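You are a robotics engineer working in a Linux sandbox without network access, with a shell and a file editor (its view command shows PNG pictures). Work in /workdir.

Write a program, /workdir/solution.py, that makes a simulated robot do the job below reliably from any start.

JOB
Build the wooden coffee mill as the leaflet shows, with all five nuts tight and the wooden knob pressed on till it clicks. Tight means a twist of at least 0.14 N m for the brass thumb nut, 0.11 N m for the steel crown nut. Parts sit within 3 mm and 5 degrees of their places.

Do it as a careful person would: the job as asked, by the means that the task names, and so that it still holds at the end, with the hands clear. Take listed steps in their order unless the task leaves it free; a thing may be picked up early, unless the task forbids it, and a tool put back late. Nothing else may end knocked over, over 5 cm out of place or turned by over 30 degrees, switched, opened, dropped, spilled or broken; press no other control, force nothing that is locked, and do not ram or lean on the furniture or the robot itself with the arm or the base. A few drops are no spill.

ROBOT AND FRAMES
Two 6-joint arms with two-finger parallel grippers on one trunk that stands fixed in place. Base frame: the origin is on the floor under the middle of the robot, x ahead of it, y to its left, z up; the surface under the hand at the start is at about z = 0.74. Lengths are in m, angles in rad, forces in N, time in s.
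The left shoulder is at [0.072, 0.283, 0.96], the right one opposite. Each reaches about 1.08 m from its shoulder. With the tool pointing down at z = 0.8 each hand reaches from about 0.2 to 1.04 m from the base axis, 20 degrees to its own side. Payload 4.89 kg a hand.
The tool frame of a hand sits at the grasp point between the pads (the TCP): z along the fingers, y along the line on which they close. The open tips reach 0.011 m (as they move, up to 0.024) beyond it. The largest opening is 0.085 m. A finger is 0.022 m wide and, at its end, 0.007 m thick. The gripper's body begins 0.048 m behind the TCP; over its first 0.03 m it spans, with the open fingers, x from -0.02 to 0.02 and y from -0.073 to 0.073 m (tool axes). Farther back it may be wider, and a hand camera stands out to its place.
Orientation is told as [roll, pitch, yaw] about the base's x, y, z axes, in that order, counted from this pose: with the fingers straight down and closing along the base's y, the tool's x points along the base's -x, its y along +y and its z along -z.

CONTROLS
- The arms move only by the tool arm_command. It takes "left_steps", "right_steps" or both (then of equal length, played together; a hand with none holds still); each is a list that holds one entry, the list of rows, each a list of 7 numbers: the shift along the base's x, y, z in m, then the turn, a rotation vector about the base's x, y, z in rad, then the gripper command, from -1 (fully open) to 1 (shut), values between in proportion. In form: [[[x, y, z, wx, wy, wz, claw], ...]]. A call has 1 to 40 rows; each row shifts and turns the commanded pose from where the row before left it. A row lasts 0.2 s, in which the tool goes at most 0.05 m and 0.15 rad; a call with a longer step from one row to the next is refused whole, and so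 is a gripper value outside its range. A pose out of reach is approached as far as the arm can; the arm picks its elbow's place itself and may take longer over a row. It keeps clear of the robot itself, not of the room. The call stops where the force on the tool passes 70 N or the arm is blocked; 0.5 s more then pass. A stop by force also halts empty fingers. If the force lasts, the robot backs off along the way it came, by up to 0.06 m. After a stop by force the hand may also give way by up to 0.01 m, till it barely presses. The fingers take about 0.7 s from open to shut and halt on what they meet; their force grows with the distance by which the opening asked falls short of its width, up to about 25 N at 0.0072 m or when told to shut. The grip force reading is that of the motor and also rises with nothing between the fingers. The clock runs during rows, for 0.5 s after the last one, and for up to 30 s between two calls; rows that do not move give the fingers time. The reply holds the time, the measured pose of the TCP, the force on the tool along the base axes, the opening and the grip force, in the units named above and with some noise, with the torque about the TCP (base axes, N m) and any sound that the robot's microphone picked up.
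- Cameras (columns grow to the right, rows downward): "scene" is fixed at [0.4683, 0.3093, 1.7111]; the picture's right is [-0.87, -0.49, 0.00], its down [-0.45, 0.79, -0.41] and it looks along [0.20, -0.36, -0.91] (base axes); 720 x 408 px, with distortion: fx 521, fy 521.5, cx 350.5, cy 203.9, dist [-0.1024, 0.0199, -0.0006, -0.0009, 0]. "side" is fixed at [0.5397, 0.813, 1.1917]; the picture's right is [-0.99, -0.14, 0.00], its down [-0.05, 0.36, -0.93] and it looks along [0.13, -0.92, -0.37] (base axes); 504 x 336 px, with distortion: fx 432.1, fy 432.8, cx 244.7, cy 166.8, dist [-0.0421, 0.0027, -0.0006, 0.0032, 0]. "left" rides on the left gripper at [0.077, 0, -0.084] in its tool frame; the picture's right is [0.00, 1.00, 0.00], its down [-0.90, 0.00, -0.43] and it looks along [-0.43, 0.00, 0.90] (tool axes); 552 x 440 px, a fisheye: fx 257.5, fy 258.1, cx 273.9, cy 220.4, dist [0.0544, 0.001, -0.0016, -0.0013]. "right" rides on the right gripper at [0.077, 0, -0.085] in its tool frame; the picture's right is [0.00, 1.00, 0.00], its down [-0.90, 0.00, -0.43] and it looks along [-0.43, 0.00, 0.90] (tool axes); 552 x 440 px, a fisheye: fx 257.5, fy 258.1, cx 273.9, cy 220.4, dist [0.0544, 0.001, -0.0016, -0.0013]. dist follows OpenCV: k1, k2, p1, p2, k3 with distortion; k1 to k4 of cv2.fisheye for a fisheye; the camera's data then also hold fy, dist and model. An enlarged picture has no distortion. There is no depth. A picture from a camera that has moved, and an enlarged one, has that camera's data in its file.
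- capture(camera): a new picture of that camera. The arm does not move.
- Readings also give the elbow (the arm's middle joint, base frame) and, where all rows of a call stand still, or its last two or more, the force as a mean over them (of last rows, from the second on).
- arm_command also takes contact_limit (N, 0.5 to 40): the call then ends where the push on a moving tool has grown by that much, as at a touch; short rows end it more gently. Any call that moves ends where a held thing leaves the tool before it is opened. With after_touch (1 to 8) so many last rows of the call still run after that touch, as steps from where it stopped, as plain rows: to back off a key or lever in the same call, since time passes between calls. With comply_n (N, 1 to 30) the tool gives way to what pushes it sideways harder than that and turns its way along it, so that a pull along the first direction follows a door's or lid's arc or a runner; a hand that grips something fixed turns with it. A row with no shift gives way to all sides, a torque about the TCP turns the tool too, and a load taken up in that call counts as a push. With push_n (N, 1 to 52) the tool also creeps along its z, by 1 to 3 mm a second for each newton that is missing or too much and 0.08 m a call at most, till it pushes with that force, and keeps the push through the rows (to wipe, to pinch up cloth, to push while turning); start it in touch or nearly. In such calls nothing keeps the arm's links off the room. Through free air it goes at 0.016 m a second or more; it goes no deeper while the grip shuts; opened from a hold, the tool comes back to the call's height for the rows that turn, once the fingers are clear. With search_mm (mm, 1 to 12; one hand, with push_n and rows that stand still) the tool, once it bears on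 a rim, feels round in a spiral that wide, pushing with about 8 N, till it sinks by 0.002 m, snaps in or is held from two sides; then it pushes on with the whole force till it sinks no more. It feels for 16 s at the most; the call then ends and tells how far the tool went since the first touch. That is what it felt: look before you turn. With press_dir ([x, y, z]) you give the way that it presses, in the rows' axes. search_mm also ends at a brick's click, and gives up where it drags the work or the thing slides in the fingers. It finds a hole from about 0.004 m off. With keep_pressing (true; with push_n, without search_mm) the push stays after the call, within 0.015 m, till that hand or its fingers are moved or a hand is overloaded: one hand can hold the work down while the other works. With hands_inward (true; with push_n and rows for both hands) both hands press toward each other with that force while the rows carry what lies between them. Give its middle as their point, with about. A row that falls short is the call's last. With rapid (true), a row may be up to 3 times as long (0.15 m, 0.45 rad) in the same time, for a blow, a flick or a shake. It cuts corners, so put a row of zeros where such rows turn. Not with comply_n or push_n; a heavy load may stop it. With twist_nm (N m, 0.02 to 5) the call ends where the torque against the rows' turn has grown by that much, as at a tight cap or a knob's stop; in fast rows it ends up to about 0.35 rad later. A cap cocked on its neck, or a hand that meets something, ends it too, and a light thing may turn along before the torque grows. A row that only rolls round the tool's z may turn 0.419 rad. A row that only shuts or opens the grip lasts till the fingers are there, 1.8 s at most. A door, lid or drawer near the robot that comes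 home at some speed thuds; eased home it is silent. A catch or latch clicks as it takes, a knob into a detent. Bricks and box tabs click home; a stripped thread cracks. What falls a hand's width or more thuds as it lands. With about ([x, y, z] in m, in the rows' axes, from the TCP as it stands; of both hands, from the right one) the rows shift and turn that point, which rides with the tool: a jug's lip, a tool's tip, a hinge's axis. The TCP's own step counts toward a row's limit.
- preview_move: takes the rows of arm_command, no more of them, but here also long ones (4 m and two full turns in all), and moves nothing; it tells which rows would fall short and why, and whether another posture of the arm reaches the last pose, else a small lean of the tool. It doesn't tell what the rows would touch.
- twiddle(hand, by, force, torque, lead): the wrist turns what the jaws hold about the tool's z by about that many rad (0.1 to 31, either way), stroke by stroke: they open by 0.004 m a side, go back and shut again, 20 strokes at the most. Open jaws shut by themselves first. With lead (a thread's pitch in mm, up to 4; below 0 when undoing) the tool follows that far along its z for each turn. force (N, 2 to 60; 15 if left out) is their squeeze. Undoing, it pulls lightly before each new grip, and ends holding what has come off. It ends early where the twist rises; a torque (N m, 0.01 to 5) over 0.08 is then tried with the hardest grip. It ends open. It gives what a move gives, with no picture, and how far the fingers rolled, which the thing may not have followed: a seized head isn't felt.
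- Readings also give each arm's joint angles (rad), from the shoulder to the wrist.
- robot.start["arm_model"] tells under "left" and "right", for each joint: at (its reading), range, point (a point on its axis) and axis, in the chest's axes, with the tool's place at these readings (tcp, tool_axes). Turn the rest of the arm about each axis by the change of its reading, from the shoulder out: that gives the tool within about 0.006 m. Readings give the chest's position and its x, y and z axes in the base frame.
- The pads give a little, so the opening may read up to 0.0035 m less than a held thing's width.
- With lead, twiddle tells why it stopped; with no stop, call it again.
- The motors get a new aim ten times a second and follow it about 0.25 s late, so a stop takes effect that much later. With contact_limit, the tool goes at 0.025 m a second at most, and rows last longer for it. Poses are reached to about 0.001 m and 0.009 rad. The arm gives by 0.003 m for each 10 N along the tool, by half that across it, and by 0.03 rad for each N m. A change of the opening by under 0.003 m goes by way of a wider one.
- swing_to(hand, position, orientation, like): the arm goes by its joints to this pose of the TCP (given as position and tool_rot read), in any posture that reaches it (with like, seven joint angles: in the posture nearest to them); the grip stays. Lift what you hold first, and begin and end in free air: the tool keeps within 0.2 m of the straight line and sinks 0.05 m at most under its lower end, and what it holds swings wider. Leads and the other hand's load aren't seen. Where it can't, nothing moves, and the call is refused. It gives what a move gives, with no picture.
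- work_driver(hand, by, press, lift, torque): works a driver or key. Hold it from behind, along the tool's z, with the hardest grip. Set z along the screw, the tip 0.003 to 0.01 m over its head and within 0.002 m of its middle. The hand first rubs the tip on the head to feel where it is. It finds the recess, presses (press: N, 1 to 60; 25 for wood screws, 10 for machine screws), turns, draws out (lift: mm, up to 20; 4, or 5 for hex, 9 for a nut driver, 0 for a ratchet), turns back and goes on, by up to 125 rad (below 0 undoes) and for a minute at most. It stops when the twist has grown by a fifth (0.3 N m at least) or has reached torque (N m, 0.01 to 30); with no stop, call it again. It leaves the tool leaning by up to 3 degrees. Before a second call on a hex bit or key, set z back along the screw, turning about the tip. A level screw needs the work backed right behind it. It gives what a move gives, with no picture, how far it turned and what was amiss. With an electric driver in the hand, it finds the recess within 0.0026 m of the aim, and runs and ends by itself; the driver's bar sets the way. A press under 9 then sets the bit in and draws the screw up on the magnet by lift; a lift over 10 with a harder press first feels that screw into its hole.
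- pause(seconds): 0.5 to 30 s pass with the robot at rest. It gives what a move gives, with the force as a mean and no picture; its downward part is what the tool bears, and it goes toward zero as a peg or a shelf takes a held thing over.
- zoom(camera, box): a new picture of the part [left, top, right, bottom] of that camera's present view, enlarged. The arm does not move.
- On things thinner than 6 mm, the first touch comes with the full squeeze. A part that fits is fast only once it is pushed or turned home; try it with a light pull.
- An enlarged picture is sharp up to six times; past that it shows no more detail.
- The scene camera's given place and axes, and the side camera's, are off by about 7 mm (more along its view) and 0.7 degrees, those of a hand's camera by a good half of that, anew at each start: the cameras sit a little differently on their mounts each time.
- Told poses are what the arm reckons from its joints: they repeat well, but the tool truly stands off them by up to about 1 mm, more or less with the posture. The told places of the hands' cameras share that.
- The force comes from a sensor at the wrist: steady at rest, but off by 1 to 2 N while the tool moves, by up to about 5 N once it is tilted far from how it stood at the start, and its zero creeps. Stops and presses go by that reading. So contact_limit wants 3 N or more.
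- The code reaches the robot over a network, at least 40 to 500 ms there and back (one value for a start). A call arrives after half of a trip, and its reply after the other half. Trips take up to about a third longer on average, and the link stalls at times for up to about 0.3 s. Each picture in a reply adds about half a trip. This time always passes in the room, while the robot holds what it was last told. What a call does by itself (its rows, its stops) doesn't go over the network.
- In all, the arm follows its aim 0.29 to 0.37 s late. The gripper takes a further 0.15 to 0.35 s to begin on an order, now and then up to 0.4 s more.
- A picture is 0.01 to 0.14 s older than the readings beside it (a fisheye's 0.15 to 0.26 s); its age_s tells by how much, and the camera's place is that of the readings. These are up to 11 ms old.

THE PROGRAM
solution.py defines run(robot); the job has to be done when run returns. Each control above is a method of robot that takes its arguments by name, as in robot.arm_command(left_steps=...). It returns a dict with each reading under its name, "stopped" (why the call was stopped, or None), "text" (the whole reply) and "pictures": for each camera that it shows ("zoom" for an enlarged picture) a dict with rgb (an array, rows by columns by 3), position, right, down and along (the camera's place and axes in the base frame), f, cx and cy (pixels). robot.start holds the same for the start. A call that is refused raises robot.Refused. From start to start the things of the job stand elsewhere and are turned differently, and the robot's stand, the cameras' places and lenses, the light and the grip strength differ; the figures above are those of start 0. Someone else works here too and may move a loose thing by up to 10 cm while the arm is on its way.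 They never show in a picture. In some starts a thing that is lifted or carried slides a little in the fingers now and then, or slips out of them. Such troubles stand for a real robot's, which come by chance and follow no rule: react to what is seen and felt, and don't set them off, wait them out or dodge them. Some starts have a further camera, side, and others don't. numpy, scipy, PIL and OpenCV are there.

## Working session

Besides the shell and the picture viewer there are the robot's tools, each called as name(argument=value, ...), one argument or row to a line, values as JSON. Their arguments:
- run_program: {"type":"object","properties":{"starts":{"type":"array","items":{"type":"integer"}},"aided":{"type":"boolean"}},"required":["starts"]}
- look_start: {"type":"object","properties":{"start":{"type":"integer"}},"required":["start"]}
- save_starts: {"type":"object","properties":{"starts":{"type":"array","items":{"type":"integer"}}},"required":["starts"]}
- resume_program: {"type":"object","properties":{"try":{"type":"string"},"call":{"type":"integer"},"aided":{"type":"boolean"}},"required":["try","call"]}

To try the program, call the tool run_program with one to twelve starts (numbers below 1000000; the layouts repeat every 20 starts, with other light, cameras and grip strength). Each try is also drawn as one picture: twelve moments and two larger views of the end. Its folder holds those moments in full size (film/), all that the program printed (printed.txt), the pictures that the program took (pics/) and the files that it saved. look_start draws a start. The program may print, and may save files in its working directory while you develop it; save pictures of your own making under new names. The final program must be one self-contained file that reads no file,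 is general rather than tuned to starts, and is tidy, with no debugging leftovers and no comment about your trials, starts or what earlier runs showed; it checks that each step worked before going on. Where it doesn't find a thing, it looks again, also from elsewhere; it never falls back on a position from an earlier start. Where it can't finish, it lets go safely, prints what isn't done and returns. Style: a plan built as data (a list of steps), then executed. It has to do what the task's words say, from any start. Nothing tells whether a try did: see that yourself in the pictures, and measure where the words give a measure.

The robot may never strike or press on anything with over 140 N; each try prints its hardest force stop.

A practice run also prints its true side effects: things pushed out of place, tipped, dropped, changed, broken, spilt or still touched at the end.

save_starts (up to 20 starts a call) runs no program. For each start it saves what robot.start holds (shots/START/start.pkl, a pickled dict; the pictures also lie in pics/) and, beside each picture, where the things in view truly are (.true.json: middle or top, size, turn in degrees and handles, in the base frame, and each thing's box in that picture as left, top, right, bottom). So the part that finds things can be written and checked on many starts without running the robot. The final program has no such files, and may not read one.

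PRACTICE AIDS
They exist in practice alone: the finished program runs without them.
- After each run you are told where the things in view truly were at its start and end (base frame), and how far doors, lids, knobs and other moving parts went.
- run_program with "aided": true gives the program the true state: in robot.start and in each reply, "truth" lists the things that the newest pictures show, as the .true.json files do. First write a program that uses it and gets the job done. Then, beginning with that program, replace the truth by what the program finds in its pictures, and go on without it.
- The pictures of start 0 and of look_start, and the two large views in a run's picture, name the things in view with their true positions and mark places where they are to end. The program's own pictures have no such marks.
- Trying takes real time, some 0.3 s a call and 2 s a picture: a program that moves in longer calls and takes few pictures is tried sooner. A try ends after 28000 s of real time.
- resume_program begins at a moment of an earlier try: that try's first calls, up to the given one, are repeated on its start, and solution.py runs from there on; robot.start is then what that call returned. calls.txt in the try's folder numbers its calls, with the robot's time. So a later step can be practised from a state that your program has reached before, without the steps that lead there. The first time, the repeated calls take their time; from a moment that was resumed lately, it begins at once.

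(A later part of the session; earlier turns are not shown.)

```bash
cd /workdir; cat dev/p2*.py dev/p3*.py
```

```text
# ---------------------------------------------------------------- the hands

STILL = np.zeros(6)
WIDEST = 0.085
LONGEST_STRETCH = 0.811
WIDEST_ROLL = 2.95
WRIST = (0.0, 0.0, 0.242)
JOINT_SHELL = np.vstack([ring(0.065, -0.02), ring(0.04, -0.06, 8)])


def fisheye_pixels(lens, local):
    """Where points, given in the camera's axes, lie in its plain picture."""
    radius = np.hypot(local[:, 0], local[:, 1]) + 1e-9
    angle = np.arctan2(radius, local[:, 2])
    bent = angle * (1 + sum(k * angle ** (2 * i + 2) for i, k in enumerate(lens["dist"])))
    return local[:, :2] * (bent / radius)[:, None] * (lens["f"], lens["fy"]) + (lens["cx"], lens["cy"])


def finger_length(opening):
    """How far the fingertips stand beyond the grasp point at an opening."""
    return 0.011 + 0.057 * (math.cos(math.asin(opening / 0.114 - 0.103)) - 0.7668)


@functools.lru_cache(maxsize=None)
def hand_shell(opening):
    """Points on the underside of the fingers, the palm and the camera."""
    half, tips = opening / 2, -finger_length(opening)
    profile = [(0.011, half, 0.0), (0.011, half + 0.007, 0.0), (0.011, half + 0.013, 0.025), (0.018, half + 0.02, 0.038),
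               (0.02, min(half + 0.033, 0.073), 0.046), (0.02, 0.06, 0.06), (0.02, 0.073, 0.075), (0.02, 0.0, 0.06)]
    fingers = [(x * wide, side * y, tips + z) for wide, y, z in profile for x in (-1, -0.33, 0.33, 1) for side in (-1, 1)]
    camera = [(x, y, 0.066) for x in np.linspace(-0.1, -0.03, 7) for y in np.linspace(-0.025, 0.025, 5)]
    return np.vstack([fingers, camera, ring(0.032, 0.08, 16), ring(0.044, 0.1, 24), ring(0.07, 0.17, 32)])


class Hand:
    """One arm with its gripper and camera. Its pose has x away from the camera, y along the grip and z up the wrist."""

    def __init__(self, robot, side):
        self.robot, self.side = robot, side
        self.sign = 1 if side == "left" else -1
        self.base = np.add(robot.start["chest position"], robot.start["arm_model"][side]["point"][0])
        self.home = Pose.level((0.45, self.sign * 0.46, 1.08))
        self.claw, self.load, self.shunned = -1.0, None, []
        self.read(robot.start)
        self.aim = self.pose
        self.lens = robot.start["pictures"][side]
        self.told_mount = self.mount = self.pose.inverse() * camera_pose(self.lens)

    def read(self, reply):
        side = self.side
        self.reply = reply
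        self.pose = Pose(reply[side + "_position"], Rotation.from_euler("xyz", reply[side + "_tool_rot"]).as_matrix())
        self.opening = reply[side + "_opening"]

    def heading(self, pose):
        """The direction of the plane in which the arm bends."""
        wrist = pose(WRIST) - self.base
        return math.atan2(wrist[1], wrist[0]) + self.sign * math.asin(0.1333 / max(flat(wrist), 0.14))

    def joints(self, pose):
        """The middles of the wrist's joints, from the hand to the end of the forearm."""
        across = rot_z(self.heading(pose))[:, 1]
        forward = np.cross(across, pose.R[:, 2])
        return np.cumsum([pose(WRIST), -0.0997 * forward / np.linalg.norm(forward), self.sign * 0.1333 * across], axis=0)

    def stretch(self, pose):
        return np.linalg.norm(self.joints(pose)[2] - self.base)

    def body(self, pose, opening):
        """Points on the underside of the hand and the wrist."""
        return np.vstack([pose(hand_shell(round(opening, 3))), *(self.joints(pose)[:, None] + JOINT_SHELL)])

    def roll(self, pose):
        """How far the wrist is turned out of the middle of its range."""
        return wrap(pose.yaw - self.heading(pose))

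    def within_reach(self, pose):
        """The pose, drawn toward the shoulder at the same height as far as the arm needs it."""
        for _ in range(3):
            excess = self.stretch(pose) - LONGEST_STRETCH
            if excess <= 0:
                break
            outward = (pose.p - self.base) * (1, 1, 0)
            pose = pose.shifted(*(-1.05 * excess * outward / flat(outward)))
        return pose

    def camera_at(self, point, yaw=0.0, lean=0.0):
        """The hand's pose that brings its camera to a point."""
        return Pose.leaning(point, yaw, lean) * Pose(-self.mount.p)

    def between(self, start, end, shares):
        """Poses on the straight way from start to end. Turns about the vertical never pass the wrist's stop."""
        yaws = [self.heading(pose) + self.roll(pose) for pose in (start, end)]
        leans = [Rotation.from_matrix(rot_z(-pose.yaw) @ pose.R).as_rotvec() for pose in (start, end)]
        return [self.within_reach(Pose(start.p + s * (end.p - start.p),
                                       rot_z(yaws[0] + s * (yaws[1] - yaws[0])) @ rot_vec(leans[0] + s * (leans[1] - leans[0]))))
                for s in shares]

    def rows_through(self, poses, step):
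        """Rows that ease from pose to pose and come to rest at each."""
        rows, here = [], self.aim
        for pose in poses:
            way = [here] + self.between(here, pose, np.linspace(0.125, 1.0, 8))
            legs = np.array([a.twist_to(b) for a, b in zip(way, way[1:])])
            length = 8 * max(np.linalg.norm(legs[:, :3], axis=1).max() / step, np.linalg.norm(legs[:, 3:], axis=1).max() / 0.14)
            if length < 0.005:
                continue
            weights = np.r_[0.5, np.ones(math.ceil(length) - 1), 0.5] if length > 0.6 else np.ones(1)
            way = [here] + self.between(here, pose, np.cumsum(weights) / weights.sum())
            rows += [a.twist_to(b) for a, b in zip(way, way[1:])] + [STILL]
            here = way[-1]
        return rows

    def reaches(self, pose):
        """Asks the robot whether the arm gets down to a pose. If it does not, the pose is shunned."""
        way = [self.aim]
        for goal in (self.aim.shifted(z=0.1), pose.shifted(z=0.2), pose):
            way += self.between(way[-1], goal, np.linspace(0.125, 1.0, 8))
        rows = [[*map(float, a.twist_to(b)), self.claw] for a, b in zip(way, way[1:])]
        if "fall short" in self.robot.preview_move(**{self.side + "_steps": [rows]})["text"]:
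            self.shunned.append(pose)
            return False
        return True

    def send(self, rows, **options):
        """Plays rows of [shift, turn] with the present claw. Gives the reason why they were stopped, if they were."""
        for first in range(0, len(rows), 40):
            part = [[float(value) for value in row] + [self.claw] for row in rows[first:first + 40]]
            self.read(self.robot.arm_command(**{self.side + "_steps": [part]}, **options))
            for row in part:
                self.aim = self.aim.nudged(np.array(row[:6]))
            stop = self.reply["stopped"] or ("out of reach" if "out of reach" in self.reply["text"] else None)
            if stop or "push_n" in options:
                self.aim = self.pose
                return stop
        return None

    def move(self, *poses, step=0.045):
        stop = self.send(self.rows_through(poses, step))
        if stop:
            raise Mishap(f"the {self.side} hand was stopped: {stop}")
        error = self.aim.twist_to(self.pose)
        self.aim = self.aim.nudged(error * (np.abs(error) > np.repeat((0.0011, 0.008), 3)))

    def feel(self, shift, limit, step):
        """Goes straight by a shift until it is pushed back with limit (N). Tells whether it was stopped."""
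        count = max(1, math.ceil(np.linalg.norm(shift) / step))
        return bool(self.send([np.r_[np.divide(shift, count), 0.0, 0.0, 0.0]] * count + [STILL], contact_limit=limit))

    def settle(self, goal, points, tolerance):
        """Works points that ride with the hand (in its axes) exactly over their places, against the play of the joints."""
        self.move(goal)
        for attempt in range(8):
            misses = (goal(points) - self.pose(points)) * (1, 1, 0)
            if np.linalg.norm(misses, axis=1).max() < tolerance * (1 + 0.12 * attempt):
                break
            aim = self.aim.nudged(0.5 * np.r_[misses.mean(0), 0.0, 0.0, wrap(goal.yaw - self.pose.yaw)])
            self.move(aim.nudged(np.r_[rot_z(2.4 * attempt) @ (0.003, 0.0, 0.0), 0.0, 0.0, 0.012 * (-1) ** attempt]), aim)

    def spin(self, angle, **options):
        """Rolls the wrist about the tool's own axis. Gives the angle that it went and whether the twist ended it."""
        before, count = self.roll(self.pose), max(1, math.ceil(abs(angle) / 0.41))
        stop = self.send([np.r_[0.0, 0.0, 0.0, self.aim.R[:, 2] * angle / count]] * count + [STILL], **options)
        return self.roll(self.pose) - before, "torque" in (stop or "")

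    def set_opening(self, opening):
        claw = float(np.clip(1 - 2 * opening / WIDEST, -1, 1))
        if abs(claw - self.claw) > 1e-6:
            self.claw = claw
            self.send([STILL])

    def weigh(self):
        """The downward force on the hand at rest."""
        self.send([STILL] * 5)
        return -self.reply.get(self.side + "_mean force", self.reply[self.side + "_contact_force"])[2]

    def holds(self, width):
        return width - 0.004 < self.opening < width + 0.0025

    def look(self, points):
        """An enlarged picture that holds the points."""
        uv = fisheye_pixels(self.lens, (self.pose * self.mount).inverse()(np.asarray(points, float)))
        rows, columns = self.lens["rgb"].shape[:2]
        low = np.clip(np.floor(uv.min(0)), 0, (columns - 25, rows - 25))
        high = np.clip(np.ceil(uv.max(0)), low + 24, (columns - 1, rows - 1))
        reply = self.robot.zoom(camera=self.side, box=[int(v) for v in (*low, *high)])
        return View(reply["pictures"]["zoom"], self.pose, self.mount)


# ---------------------------------------------------------------- what things look like

class Kind:
    """A kind of part or mark: its level edges, over an origin in its underside, and the turn after which they repeat.

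    A part that lies on the table also has points on its upper skin, with their range of tint. fine holds the edges for an
    exact fit where those differ, calm the points of a plain face, and bulk the points that stand out beyond the edges.
    """

    def __init__(self, name, outline, period=0.0, skin=None, tints=None, fine=None, calm=None, bulk=(), least_score=0.55,
                 distance=0.13):
        self.name, self.outline, self.period, self.tints, self.calm = name, outline, period, tints, calm
        self.skin = None if skin is None else np.array(skin, float)
        self.least_score = least_score
        self.fine = outline if fine is None else fine
        self.radius = np.hypot(*outline.points[:, :2].T).max()
        self.height = outline.points[:, 2].max()
        self.distance = max(distance, 2.4 * self.radius)
        body = np.vstack([outline.points[:, :2], np.reshape(bulk, (-1, 2))])
        self.foot = np.c_[body, np.zeros(len(body))]
        self.part, self.upright, self.raised, self.board = self, Pose(), None, None

    @property
    def fallen(self):
        return self.part is not self

    def surroundings(self):
        """Points just outside the part, at the height of its skin."""
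        ways = ring(1.0, 0.0)
        rim = self.outline.points[(self.outline.points @ ways.T).argmax(0)]
        rim = np.vstack([rim, (rim + np.roll(rim, 1, 0)) / 2])
        return (rim + np.vstack([ways, ways]) * (0.005 + 0.08 * self.radius)) * (1, 1, 0) + (0, 0, self.skin[0, 2])

    def alike(self, pose):
        """The poses in which the part looks and fits the same; a choice of them where it is round."""
        return [pose.turned(angle) for angle in np.arange(0.0, FULL - 1e-6, self.period or FULL / 24)]

    def right_way_round(self, view, pose):
        return pose


class Fallen(Kind):
    """A part that has fallen over toward -x. righted is the kind that it is to be again, and upright the pose of that kind's axes.

    If it can be left so, it settles from a tilt of slack, and raised is its pose when it is held at that tilt.
    """

    def __init__(self, righted, upright, slack, edges, period, skin, tints, calm=None):
        levels = np.c_[edges.points[:, :2], np.round(edges.points[:, 2] / 0.006) * 0.006]
        super().__init__(righted.name, Outline(levels, edges.tangents), period, skin, tints, edges, calm, least_score=0.45)
        self.part, self.righted, self.upright = righted.part, righted, upright
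        if slack is not None:
            self.raised = Pose.leaning((0.0, 0.0, 0.0), 0.0, slack) * upright.inverse()

    def alike(self, pose):
        return [pose]


class FlatBoard(Fallen):
    """A board on its face. Its lower edge is bevelled."""

    def __init__(self, part):
        half = part.height / 2
        face = np.array([(x * (half - 0.006), y * 0.032, 0.006) for x in (-1, 0, 1) for y in np.linspace(-1, 1, 7)])
        upright = Pose.leaning((half, 0.0, 0.003), 0.0, QUARTER).turned(QUARTER)
        super().__init__(part, upright, None, rectangle(half, 0.0382, 0.006), HALF, face, WOOD, face)
        self.bevel = mirrored(path(0.006, (half - 0.0016, 0.0), (half - 0.0016, 0.035), spacing=0.004)
                              + line((half - 0.0016, 0.0382, 0.0055), (half, 0.0367, 0.005), 0.0002), x=(1,))
        self.board, self.middle, self.top_rim = self, Pose(), path(0.0, (-half, -0.0382), (-half, 0.0382))
        self.slopes = [TiltedBoard(self, Pose.leaning((0.0, 0.0, half * math.sin(slope)), 0.0, -slope), FULL)
                       for slope in np.linspace(0.0, 1.4, 3 + round(half / 0.006))]

    def right_way_round(self, view, pose):
        return max((pose, pose.turned(HALF)), key=lambda way: view.nearest_edges(self.bevel.placed(way), 0.0004)[2].mean())


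class TiltedBoard(Fallen):
    """A board that lies on something; middle is its pose beside a flat one's. It is laid flat or, if it is steep, stood up."""

    def __init__(self, board, middle, period=0.0):
        steep = middle.R[2, 2] < 0.75
        self.edges = board.fine + board.top_rim if steep else board.fine
        face = middle(board.skin * (0.6, 1.0, 1.0))
        face[:, 2] = face[:, 2].mean()
        super().__init__(board.part if steep else board, middle * board.upright if steep else middle, 0.0,
                         self.edges.placed(middle), period, face, WOOD, face)
        self.board, self.middle, self.least_score = board, middle, 0.27


class Rolled(Fallen):
    """A turned part with a profile of (height, radius), which lies on two of those rims."""

    def __init__(self, part, profile, rests, slack, tints):
        (z0, r0), (z1, r1) = (profile[index] for index in rests)
        tilt, length = math.atan2(r1 - r0, z1 - z0), profile[-1][0]
        upright = Pose.leaning((length / 2 * math.cos(tilt), 0.0, r0 * math.cos(tilt) - z0 * math.sin(tilt)), 0.0, QUARTER - tilt)
        flanks = joined(line((0.0, a[1], a[0]), (0.0, b[1], b[0]), 0.001) for a, b in zip(profile, profile[1:]) if b[0] > a[0])
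        rims = joined(circle(r, z, count=round(r * 4000)) for z, r in {profile[0], profile[-1], (z0, r0), (z1, r1)})
        edges = (mirrored(flanks, x=(1,)) + rims.only(rims.points[:, 0] > 0)).placed(upright)
        axis = upright(np.outer(np.linspace(0.2, 0.8, 7) * length, UP))
        super().__init__(part, upright, slack, edges, FULL, np.c_[axis[:, :2], np.full(7, axis[:, 2].mean())], tints)


GREY, WOOD, COPPER, BRASS = (0.03, 0.45), (0.25, 1.1), (0.3, 2.0), (0.45, 2.0)
STUD_SPAN, CRANK_THROW, CUP, RACK_TOP = 0.046, 0.065, (0.068, 0.05), TABLE + 0.016

FRAME = Kind("frame",
             mirrored(path(0.014, (0.0565, 0.0), (0.0565, 0.034)) + path(0.014, (0.0, 0.0565), (0.034, 0.0565))
                      + joined(path(0.02, (x, 0.0), (x, 0.033), spacing=0.002) for x in (0.03, 0.034))
                      + path(0.083, (0.035, 0.053), (0.053, 0.053), (0.053, 0.035), spacing=0.001)
                      + circle(0.003, 0.107, STUD_SPAN, STUD_SPAN, 30)),
             HALF, np.vstack([ring(0.02, 0.014), ring(0.05, 0.014)]), WOOD, bulk=ring(0.08, 0.0, 8)[1::2, :2], least_score=0.25,
             calm=mirrored(joined(path(0.014, (x, 0.0), (x, 0.033), spacing=0.003) for x in (0.005, 0.012, 0.02))).points)
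DRAWER = Kind("drawer",
              mirrored(path(0.042, (0.0, -0.0345), (0.034, -0.0345), (0.034, -0.029), (0.0, -0.029))
                       + path(0.038, (0.029, -0.029), (0.029, 0.0535), (0.0, 0.0535))
                       + path(0.038, (0.025, -0.029), (0.025, 0.0495), (0.0, 0.0495)), y=(1,)),
              FULL, [(x, y, 0.038) for x in (-0.026, 0.0, 0.026) for y in (-0.02, 0.0, 0.02, 0.04)], WOOD,
              bulk=[(-0.008, -0.0535), (0.008, -0.0535)])
RACK = Kind("rack",
            mirrored(path(0.016, (0.0, 0.068), (0.048, 0.068), (0.048, 0.058)) + path(0.016, (0.048, 0.05), (0.048, 0.022))
                     + path(0.016, (0.048, 0.014), (0.048, 0.0))) + circle(0.016, 0.022, *CUP, count=120),
            FULL, [(x, y, 0.016) for x in (-0.044, 0.044) for y in (-0.036, 0.0, 0.036)] + [(CUP[0], CUP[1] - 0.013, 0.022)] * 3, WOOD)
PANEL, RAIL = (Kind(name, rectangle(0.0382, 0.003, z, 0.002) + mirrored(path(z, (0.0382, 0.0), (0.0382, 0.003), spacing=0.0003)), HALF,
                    line((-0.036, 0.0, z), (0.036, 0.0, z), 0.008).points, WOOD, least_score=0.52, distance=0.22,
                    calm=mirrored(path(z, (0.03, 0.0), (0.037, 0.0), spacing=0.0005), y=(1,)).points)
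               for name, z in (("wall panel", 0.069), ("front rail", 0.025)))
PLATE = Kind("top plate",
             rectangle(0.057, 0.057, 0.01, 0.003) + circle(0.0174, 0.01, count=60)
             + mirrored(circle(0.0035, 0.01, STUD_SPAN, STUD_SPAN, 16)), QUARTER, ring(0.035, 0.01), WOOD)
NUT = Kind("thumb nut", circle(0.0108, 0.013) + circle(0.0032, 0.013), 0.0, ring(0.007, 0.013), BRASS)
BURR = Kind("ring burr", circle(0.024, 0.024) + circle(0.015, 0.024), 0.0, ring(0.0195, 0.024), GREY, least_score=0.62)
SPINDLE_TIP = circle(0.002, 0.109) + circle(0.003, 0.108) + circle(0.0049, 0.0865, count=36)
SPINDLE = Kind("spindle", SPINDLE_TIP, QUARTER, fine=SPINDLE_TIP + rectangle(0.0033, 0.0033, 0.097, 0.0005),
               calm=ring(0.0015, 0.109), bulk=ring(0.0105, 0.0)[:, :2], least_score=0.2)
HOPPER = Kind("hopper",
              circle(0.038, 0.038) + circle(0.0358, 0.038) + circle(0.0055, 0.04)
              + mirrored(path(0.038, (0.011, 0.005), (0.033, 0.005), spacing=0.001)),
              HALF, ring(0.033, 0.038)[[1, 2, 3, 4, 5, 7, 8, 9, 10, 11]], COPPER)
SPACER = Kind("spacer", circle(0.009, 0.012) + circle(0.0057, 0.012), 0.0, ring(0.0076, 0.012), GREY, least_score=0.62)
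WHEEL = Kind("grind wheel", circle(0.0195, 0.008) + circle(0.0056, 0.008), 0.0, ring(0.012, 0.008), BRASS)
LOCK = Kind("lock ring", circle(0.013, 0.008) + circle(0.0056, 0.008), 0.0, ring(0.0095, 0.008), GREY)
CRANK = Kind("crank",
             rectangle(0.01, 0.01, 0.012, 0.001) + rectangle(0.0039, 0.0039, 0.012, 0.001)
             + path(0.006, (0.012, 0.006), (0.072, 0.006), (0.072, -0.006), (0.012, -0.006))
             + circle(0.0024, 0.026, CRANK_THROW, 0.0, 16),
             FULL, [(x, 0.0, 0.006) for x in np.linspace(0.02, 0.05, 7)] + list(ring(0.007, 0.012, 4)), GREY)
CROWN = Kind("crown nut", circle(0.0122, 0.008, count=36) + circle(0.0092, 0.012), 0.0, ring(0.004, 0.015), GREY)
KNOB = Kind("knob", circle(0.0128, 0.026) + circle(0.009, 0.032, count=20), 0.0, ring(0.006, 0.032), WOOD,
            calm=ring(0.0062, 0.032, 24), least_score=0.45)

LOOSE_KINDS = (RACK, PLATE, DRAWER, HOPPER, BURR, CRANK, WHEEL, NUT, SPACER, LOCK, CROWN, KNOB)
IN_THE_RACK = {RAIL: [(0.0, -0.054, 0.006)], PANEL: [(0.0, y, 0.006) for y in (-0.018, 0.018, 0.054)], SPINDLE: [(*CUP, 0.011)]}

FLAT_PANEL, FLAT_RAIL = FlatBoard(PANEL), FlatBoard(RAIL)
LYING_NUT = Rolled(NUT, [(0.0, 0.007), (0.004, 0.007), (0.004, 0.011), (0.013, 0.011)], (2, 3), 0.4, BRASS)
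LYING_SPINDLE = Rolled(SPINDLE, [(0.0, 0.002), (0.005, 0.003), (0.005, 0.0105), (0.008, 0.0105), (0.023, 0.005), (0.0865, 0.005),
                                 (0.0865, 0.004), (0.0975, 0.004), (0.0975, 0.003), (0.109, 0.003)], (3, 5), None, GREY)
LYING_SPACER = Rolled(SPACER, [(0.0, 0.009), (0.012, 0.009)], (0, 1), 0.55, GREY)
LYING_KNOB = Rolled(KNOB, [(0.0, 0.0085), (0.008, 0.0095), (0.018, 0.0128), (0.027, 0.0128), (0.032, 0.009)], (0, 2), 0.12, WOOD)


def two_posts():
    """The grooved tops of the two posts at the frame's -x side, and their studs as seen from between them."""
    groove = path(0.083, (0.047, 0.053), (0.035, 0.053), (0.035, 0.0485), (0.039, 0.0485), (0.039, 0.0418), (0.035, 0.0418),
                  (0.035, 0.035), spacing=0.0007)
    tops = groove + Outline(groove.points[:, [1, 0, 2]], groove.tangents[:, [1, 0, 2]]) + circle(0.002, 0.108, STUD_SPAN, STUD_SPAN)
    flanks = joined(line((x, STUD_SPAN, 0.085), (x, STUD_SPAN, 0.106), 0.001) for x in (STUD_SPAN - 0.003, STUD_SPAN + 0.003))
    return Kind("posts", mirrored(tops, x=(-1,)), FULL, fine=mirrored(tops + flanks, x=(-1,)))


POSTS = two_posts()
OPEN_MILL = Kind("mill", FRAME.outline.only(FRAME.outline.points[:, 2] != 0.02), QUARTER)
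DECK = rectangle(0.057, 0.057, 0.094, 0.002)
COVERED_MILL = Kind("mill",
                    DECK + mirrored(circle(0.0108, 0.107, STUD_SPAN, STUD_SPAN, 30)) + circle(0.0174, 0.094, count=60)
                    + circle(0.024, 0.102, count=60) + circle(0.038, 0.132),
                    QUARTER, mirrored(path(0.094, (0.052, 0.0), (0.052, 0.03))).points, WOOD)
STUD = Kind("stud", circle(0.002, 0.108) + circle(0.003, 0.107), calm=ring(0.0015, 0.108))
PLATE_HOLE = Kind("hole in the plate", circle(0.0174, 0.084))
BURR_FLANGE = Kind("burr's flange", circle(0.024, 0.102))
SHAFT = Kind("spindle's tip", SPINDLE.outline.placed(Pose((0.0, 0.0, 0.076))), calm=ring(0.0015, 0.185))
RIDGES = mirrored(path(0.097, (0.0023, 0.0023), (0.0034, 0.0034), spacing=0.0002))
SQUARE = Kind("spindle's square", (SPINDLE.fine + RIDGES).placed(Pose((0.0, 0.0, 0.076))), QUARTER, calm=SHAFT.calm)
THREAD = Kind("spindle's thread", circle(0.002, 0.185) + circle(0.003, 0.184), calm=SHAFT.calm)
PIN = Kind("crank's pin", circle(0.0024, 0.186), calm=ring(0.0019, 0.186))
NUT_ON_STUD = Kind("nut on its stud", circle(0.0108, 0.111) + circle(0.0032, 0.111))
CROWN_ON_SPINDLE = Kind("crown nut on the spindle", CROWN.outline.placed(Pose((0.0, 0.0, 0.18))))
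CRANK_ARM = Kind("crank's arm", mirrored(path(0.006, (0.018, 0.0063), (0.068, 0.0063), spacing=0.001), x=(1,)), FULL)
```

```bash
cd /workdir; cat dev/p4*.py dev/p5*.py
```

```text
# ---------------------------------------------------------------- finding things

def level_maps(views, corner, shape, step, z):
    """What the views show on a level grid at height z: edge directions (complex doubled angles), tints and edge strengths."""
    maps, cover = np.zeros((*shape, 4), np.float32), np.full((*shape, 1), 1e-9, np.float32)
    grid = np.array([[0.0, step, corner[0]], [step, 0.0, corner[1]], [0.0, 0.0, z]])
    for view in views:
        lens = np.array([[view.f, 0.0, view.centre[0]], [0.0, view.f, view.centre[1]], [0.0, 0.0, 1.0]])
        warp = lens @ view.camera.R.T @ (grid - np.outer(view.camera.p, (0, 0, 1)))
        rows, columns = view.rgb.shape[:2]
        seen = np.array([[0, 0, 1], [columns, 0, 1], [columns, rows, 1], [0, rows, 1]]) @ np.linalg.inv(warp).T
        seen = seen[:, :2] / seen[:, 2:]
        left, top = np.clip(seen.min(0), 0, shape[::-1]).astype(int)
        right, bottom = np.clip(seen.max(0), 0, shape[::-1]).astype(int)
        if right - left < 8 or bottom - top < 8:
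            continue

        def laid(image):
            return cv2.warpPerspective(image, warp @ [[1, 0, left], [0, 1, top], [0, 0, 1]], (right - left, bottom - top),
                                       flags=cv2.INTER_LINEAR | cv2.WARP_INVERSE_MAP, borderMode=cv2.BORDER_REPLICATE)

        pixels = step * view.f / (view.camera.p[2] - z)
        image = laid(cv2.GaussianBlur(view.logarithm, (0, 0), max(0.6 * pixels, 0.8)))
        field = doubled_angles(*(cv2.Sobel(image, cv2.CV_32F, *order) * 0.3 for order in ((0, 1), (1, 0))))
        unrest = np.hypot(field[..., 0], field[..., 1])
        field -= 0.7 * cv2.GaussianBlur(field, (0, 0), 3.0)
        inward = np.minimum.outer(*(np.minimum(np.arange(n), np.arange(n)[::-1]) for n in (rows, columns)))
        weight = laid(np.float32(inward / 50) ** 4)[..., None]
        maps[top:bottom, left:right] += np.dstack([field, laid(view.tint()), unrest]) * weight
        cover[top:bottom, left:right] += weight
    maps /= cover
    return maps[..., 0] + 1j * maps[..., 1], maps[..., 2], maps[..., 3]


def search(views, kind, area, z, step, yaws=None, count=1):
    """Scores and upright poses, best first, at which a kind agrees with the views within area (x0, x1, y0, y1)."""
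    if yaws is None:
        yaws = np.arange(0.0, kind.period, 1.5 * step / kind.radius) if kind.period else [0.0]
    half = math.ceil((1.08 * kind.radius + 0.005) / step) + 1
    size = [round((area[k + 1] - area[k]) / step) + 1 for k in (0, 2)]
    shape = tuple(fft.next_fast_len(length + 2 * half) for length in size)
    corner = np.array([area[0], area[2]]) - half * step
    layers = []
    for height in set(kind.outline.points[:, 2]):
        edges = kind.outline.only(kind.outline.points[:, 2] == height)
        wanted = -(edges.tangents[:, 0] + 1j * edges.tangents[:, 1]) ** 2 / len(kind.outline)
        layers.append((level_maps(views, corner, shape, step, z + height)[0], edges.points, wanted, 2))
    if kind.calm is not None:
        layers.append((level_maps(views, corner, shape, step, z + kind.calm[0, 2])[2], kind.calm, -0.5 / len(kind.calm), 0))
    if kind.tints:
        tint = level_maps(views, corner, shape, step, z + kind.skin[0, 2])[1]
        (low, high), around = kind.tints, kind.surroundings()
        layers.append((np.interp(tint, (low - 0.1, low + 0.1, high, high + 0.2), (0, 1, 1, 0)), kind.skin, 0.3 / len(kind.skin), 0))
        if z < TABLE + 0.001:
            layers.append((np.interp(tint, (0.1, 0.3), (0, 1)), around, -0.3 / len(around), 0))
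    layers = [(fft.fft2(image.astype(np.complex64)), *rest) for image, *rest in layers]
    best, best_yaw = np.full(size, -1.0, np.float32), np.zeros(size)
    for yaw in yaws:
        product = 0.0
        for spectrum, points, weights, order in layers:
            kernel = np.zeros((2 * half + 1, 2 * half + 1), np.complex64)
            cells = np.rint(points @ rot_z(yaw)[:2].T / step).astype(int) + half
            np.add.at(kernel, tuple(cells.T), weights * np.exp(1j * order * yaw))
            product += spectrum * fft.fft(fft.fft(kernel, shape[0], 0), shape[1], 1).conj()
        score = fft.ifft2(product).real[:size[0], :size[1]]
        best_yaw[score > best] = yaw
        best = np.maximum(best, score)
    found = []
    for _ in range(count):
        i, j = np.unravel_index(best.argmax(), best.shape)
        found.append((float(best[i, j]), Pose.level((area[0] + i * step, area[2] + j * step, z), best_yaw[i, j])))
        cv2.circle(best, (int(j), int(i)), max(half // 2, round(0.015 / step)), -1.0, -1)
    return found


def locate(view, kind, guess, reach, turn=0.0):
    """The score and the exact pose of a kind in a view, within reach (m) and turn (rad) of a guess."""
    step = float(np.clip(min(kind.radius / 25, reach / 6), 0.00015, 0.001))
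    turns = math.ceil(turn / min(0.05, 1.5 * step / kind.radius)) if kind.period else 0
    yaws = guess.yaw + np.linspace(-turn, turn, 2 * turns + 1) * (turns > 0)
    z = guess.p[2]
    score, pose = search([view], kind, around(guess.p, reach), z, step, yaws)[0]
    freedom = (0.003, 0.003, 0.003, 0.0, 0.0, 0.05 if turns else 0.0)
    pose = fit_outline([view], kind.fine, pose, freedom, np.geomspace(1.4 * step + 0.0001, 0.2 * step + 0.0002, 4))[0]
    ray = pose(kind.fine.points.mean(0)) - view.camera.p
    return score, pose.shifted(*(ray * (z - pose.p[2]) / ray[2]))


def around(point, reach):
    return point[0] - reach, point[0] + reach, point[1] - reach, point[1] + reach


def locate_board(views, board, point):
    """How a fallen board lies near a point: the share of its edges that bear it out, its kind, and its pose on the table."""
    starts = [(score, pose * look.middle, look.edges) for look in board.slopes for z in (TABLE, RACK_TOP) for quarter in range(4)
              for score, pose in search(views[:1], look, around(point, 0.03), z, 0.002, np.linspace(quarter, quarter + 1, 27) * QUARTER)]
    fits = [fit_outline(views, edges, pose, (0.01, 0.01, 0.02, 0.3, 0.3, 0.1), np.geomspace(0.005, 0.0005, 8))
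            for _, pose, edges in sorted(starts, key=FIRST)[-16:]]
    pose, support = max(fits, key=lambda fit: fit[1] - 30 * max(0.0, TABLE - 0.003 - fit[0](board.foot)[:, 2].min()))
    place = Pose.level((pose.p[0], pose.p[1], TABLE), math.atan2(-pose.R[0, 1], pose.R[1, 1]))
    lies_flat = pose(board.foot)[:, 2].max() < TABLE + 0.006
    return support, board if lies_flat else TiltedBoard(board, place.inverse() * pose), place


def track(view, outline):
    """How an outline, given in the hand's axes like the view, has slid along the fingers and tipped between them."""
    shifts = np.outer(np.arange(-0.014, 0.005, 0.0003), UP)
    n = view.edge_places(outline)[1]
    telling = np.abs(n[:, 1]) + 0.1
    wanted = np.c_[n[:, 0] ** 2 - n[:, 1] ** 2, 2 * n[:, 0] * n[:, 1]] * (telling / telling.sum())[:, None]
    field = doubled_angles(*view.gradients(2.0))
    scores = (sample(field, view.project(outline.points + shifts[:, None])) * wanted).sum((1, 2)) - 12 * np.abs(shifts[:, 2])
    fits = [fit_outline([view], outline, start, (0.0003, 0.0005, 0.003, 0.0, 0.04, 0.0), (0.0009, 0.0006, 0.0004))
            for start in (Pose(), Pose(shifts[scores.argmax()]))]
    return max(fits, key=lambda fit: fit[1] - 15 * abs(fit[0].p[2]))


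LABEL_STRIP = np.dstack([*np.meshgrid(np.linspace(-0.028, 0.028, 141), np.linspace(-0.066, -0.056, 26)), np.full((26, 141), 0.002)])


def label_contrast(view, strip):
    """How much the middle of a strip along the frame's edge stands out in white."""
    whiteness = sample(view.logarithm.min(2), view.project(strip))
    rise = (whiteness - np.median(whiteness, axis=1, keepdims=True)).max(0)
    return rise[50:91].mean() - np.r_[rise[:35], rise[-35:]].mean()


def padded(points, margin):
    """Points around the given ones, that much farther out on each side."""
    return np.vstack([np.reshape(points, (-1, 3)) + (a * margin, b * margin, 0.0) for a in (-1, 0, 1) for b in (-1, 0, 1)])


# ---------------------------------------------------------------- what stands where

WORK_AREA = (0.22, 1.04, -0.5, 0.44)
MAP_CORNER, MAP_STEP, MAP_SHAPE = np.array([0.1, -0.7]), 0.002, (600, 700)
TALLEST = 0.27
MARGINS = (0.002, 0.006, 0.014)


def map_cells(points):
    """Columns and rows of the bench's maps at points."""
    return (np.asarray(points)[..., 1::-1] - MAP_CORNER[::-1]) / MAP_STEP


def paint(image, places, value):
    cv2.fillConvexPoly(image, cv2.convexHull(np.rint(places).astype(np.int32)), value)


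def disc(radius):
    return cv2.getStructuringElement(cv2.MORPH_ELLIPSE, (2 * round(radius / MAP_STEP) + 1,) * 2)


def overlap(relief, points):
    """How deep points lie under a map of heights; below zero where they are clear of it."""
    return float((sample(relief, map_cells(points)) - points[:, 2]).max())


class Thing:
    """A part at a place, which is given in the axes of the thing that it rests on, if it rests on one."""

    def __init__(self, kind, place, base=None):
        self.kind, self.place, self.base = kind, place, base
        self.screwed = 0.0

    @property
    def pose(self):
        return self.base.pose * self.place if self.base else self.place

    def put(self, pose):
        self.place = self.base.pose.inverse() * pose if self.base else pose

    @property
    def top(self):
        return self.pose.p + UP * self.kind.height

    def covers(self, point):
        hull = cv2.convexHull(np.float32(self.pose(self.kind.foot)[:, :2]))
        return cv2.pointPolygonTest(hull, (float(point[0]), float(point[1])), True) > -0.004


class Bench:
    """The mill, the parts that are still loose, and a map of whatever else stands on the table."""

    def __init__(self):
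        self.mill = None
        self.loose, self.mounted, self.doubts, self.first_places = [], [], [], []
        self.clutter = self.fixtures = np.zeros(MAP_SHAPE, np.float32)

    @property
    def things(self):
        return [self.mill] * bool(self.mill) + self.mounted + self.loose

    @property
    def covered(self):
        return any(thing.kind is PLATE for thing in self.mounted)

    def first(self, kind):
        """The part of a kind that is mounted, or the first that is."""
        return next(thing for thing in self.things if thing.kind is kind)

    def all_loose(self, kind):
        things = [thing for thing in self.loose if thing.kind.part is kind]
        if not things:
            raise Mishap(f"no {kind.name} is to be seen")
        return things

    def identify(self, views, astray=None):
        """Finds the mill and the loose parts, but for one that is astray. A large part rules out others in its place."""
        used = [thing.kind for thing in self.mounted] + [astray]
        self.loose = []
        for kind in LOOSE_KINDS:
            if kind is DRAWER:
                self.identify_mill(views)
            wanted = (4 if kind is NUT else 1) - used.count(kind)
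            others = self.loose + [self.mill] * (kind not in (RACK, PLATE))
            self.loose += [Thing(kind, pose) for _, pose in self.candidates(views, kind, others)[:wanted]] if wanted else []
        for rack in [thing for thing in self.loose if thing.kind is RACK]:
            self.loose += [Thing(kind, Pose(place), rack) for kind, places in IN_THE_RACK.items()
                           for place in places[used.count(kind):]]
        self.map_clutter(views)
        if not astray:
            self.fixtures = self.clutter
        if not self.mounted and not astray:
            self.first_places = [thing.pose.p for thing in self.things]

    def identify_mill(self, views):
        kind = COVERED_MILL if self.covered else OPEN_MILL if self.mounted else FRAME
        found = self.candidates(views, kind, self.loose, around(self.mill.pose.p, 0.11) if self.mounted else WORK_AREA)
        if not found:
            raise Mishap("the frame is not to be seen")
        pose = found[0][1]
        self.mill = self.mill or Thing(FRAME, pose)
        yaw = self.mill.pose.yaw
        self.mill.place = Pose.level(pose.p, yaw + wrap(pose.yaw - yaw, kind.period))

    def suspects(self, views, part, looks, trail):
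        """Where and how a part that is astray may lie: on the table, on the top plate, tilted on something, or in the rack.

        The likeliest come first. trail holds the ends of the way on which it was lost.
        """
        searches = [(look, self.things, WORK_AREA, TABLE, None) for look in looks]
        if self.covered:
            deck = self.first(PLATE).top[2]
            above = [thing for thing in self.mounted if thing.top[2] > deck + 0.003]
            searches += [(look, above, around(self.mill.pose.p, 0.055), deck, None) for look in looks]
        low, high = np.min(trail, 0) - 0.09, np.max(trail, 0) + 0.09
        standing = [thing for thing in self.things if thing.kind.height > 0.05]
        searches += [(slope, standing, (low[0], high[0], low[1], high[1]), z, 0.0025)
                     for look in looks if look.board for slope in look.slopes for z in (TABLE, RACK_TOP)]

        def unlikely(point):
            detour = flat(point - trail[0]) + flat(point - trail[1]) - flat(trail[1] - trail[0])
            return 0.2 * bool(sample(self.fixtures, map_cells(point))) + min(0.2, 0.6 * max(0.0, detour - 0.15))

        found = [(score - unlikely(pose.p), Thing(look, pose))
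                 for look, *where in searches for score, pose in self.candidates(views, look, *where)[:3]]
        things = []
        for _, thing in sorted(found, key=lambda entry: -entry[0]):
            if not any(thing.kind.board and other.kind.board and flat(thing.pose.p - other.pose.p) < 0.025 for other in things):
                things.append(thing)
        return self.next_in_rack(part) + things[:4]

    def next_in_rack(self, part):
        """The part as it stood in the rack, in a list that is empty if it does not come from there."""
        place = IN_THE_RACK.get(part, [])[sum(thing.kind is part for thing in self.mounted):][:1]
        return [Thing(part, Pose(point), rack) for point in place for rack in self.loose if rack.kind is RACK]

    def doubted(self, kind, pose):
        """How often a kind was sought at a place in vain."""
        return sum((other.board or other) is (kind.board or kind) and flat(pose.p - point) < 0.015 for other, point in self.doubts)

    def candidates(self, views, kind, others, area=WORK_AREA, z=TABLE, step=None):
        """Scores of free places that look like a kind, best first. Those that a close look did not bear out come later."""
        found = search(views, kind, area, z, step or (0.0015 if kind.period else 0.001), count=14)
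        found = [(score - 0.2 * self.doubted(kind, pose), pose)
                 for score, pose in found if score > 0.1 and not any(thing.covers(pose.p) for thing in others)]
        return sorted(found, key=lambda entry: -entry[0])

    def map_clutter(self, views):
        """Maps where no view shows the bare table. A patch may be as high as a board that leans back over it would be.

        A band that runs along the whole side of the table is the floor.
        """
        cells = np.dstack(np.meshgrid(*(np.arange(n) for n in MAP_SHAPE), indexing="ij"))
        ground = np.dstack([MAP_CORNER + MAP_STEP * cells, np.full(MAP_SHAPE, TABLE)])
        taken, bare = np.zeros(MAP_SHAPE, bool), np.zeros(MAP_SHAPE, bool)
        for view in views:
            verdict = np.where(view.tint() > 0.14, 1, -1).astype(np.float32)
            for thing in self.things:
                body = thing.pose(np.vstack([thing.kind.foot, thing.kind.foot + UP * thing.kind.height]))
                if flat(thing.pose.p - view.camera.p) < 0.5:
                    paint(verdict, view.project(padded(body, 0.007)), 0.0)
            seen = sample(verdict, view.project(ground))
            taken, bare = taken | (seen > 0.5), bare | (seen < -0.5)
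        mask = cv2.morphologyEx(np.uint8(taken & ~bare), cv2.MORPH_OPEN, disc(0.004))
        mask = cv2.morphologyEx(mask, cv2.MORPH_CLOSE, disc(0.008))
        depth = np.zeros(MAP_SHAPE, np.float32)
        for row in range(1, MAP_SHAPE[0]):
            depth[row] = (depth[row - 1] + MAP_STEP) * mask[row]
        floor = mask[round((0.25 - MAP_CORNER[0]) / MAP_STEP):round((0.8 - MAP_CORNER[0]) / MAP_STEP)].mean(0) > 0.9
        self.clutter = mask * np.where(floor, TABLE - 0.1, TABLE + np.minimum(0.015 + 1.7 * depth, TALLEST)).astype(np.float32)

    def reliefs(self, without=()):
        """Maps of the heights of the known things and of the clutter, each widened by the margins."""
        known = np.zeros(MAP_SHAPE, np.float32)
        for thing in sorted(self.things, key=lambda thing: thing.top[2]):
            if thing not in without:
                paint(known, map_cells(thing.pose(thing.kind.foot)), float(thing.top[2]))
        return [[cv2.dilate(heights, disc(margin)) for margin in MARGINS] for heights in (known, self.clutter)]

    def clearings(self, thing):
        """Places with room for a thing, among those where parts have stood and so surely on the table."""
        known, clutter = self.reliefs((thing,))
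        room = cv2.distanceTransform(np.uint8(known[0] + clutter[0] == 0), cv2.DIST_L2, 5) * MAP_STEP
        stood = np.zeros(MAP_SHAPE, np.uint8)
        paint(stood, map_cells(padded(self.first_places, 0.04)), 1)
        room = np.minimum(room, 0.08) * stood
        places = []
        while len(places) < 40 and room.max() > min(thing.kind.radius, 0.04) + 0.015:
            row, column = np.unravel_index(room.argmax(), MAP_SHAPE)
            places.append((*(MAP_CORNER + MAP_STEP * np.array([row, column])), TABLE))
            cv2.circle(room, (int(column), int(row)), round(0.045 / MAP_STEP), 0.0, -1)
        return places
```

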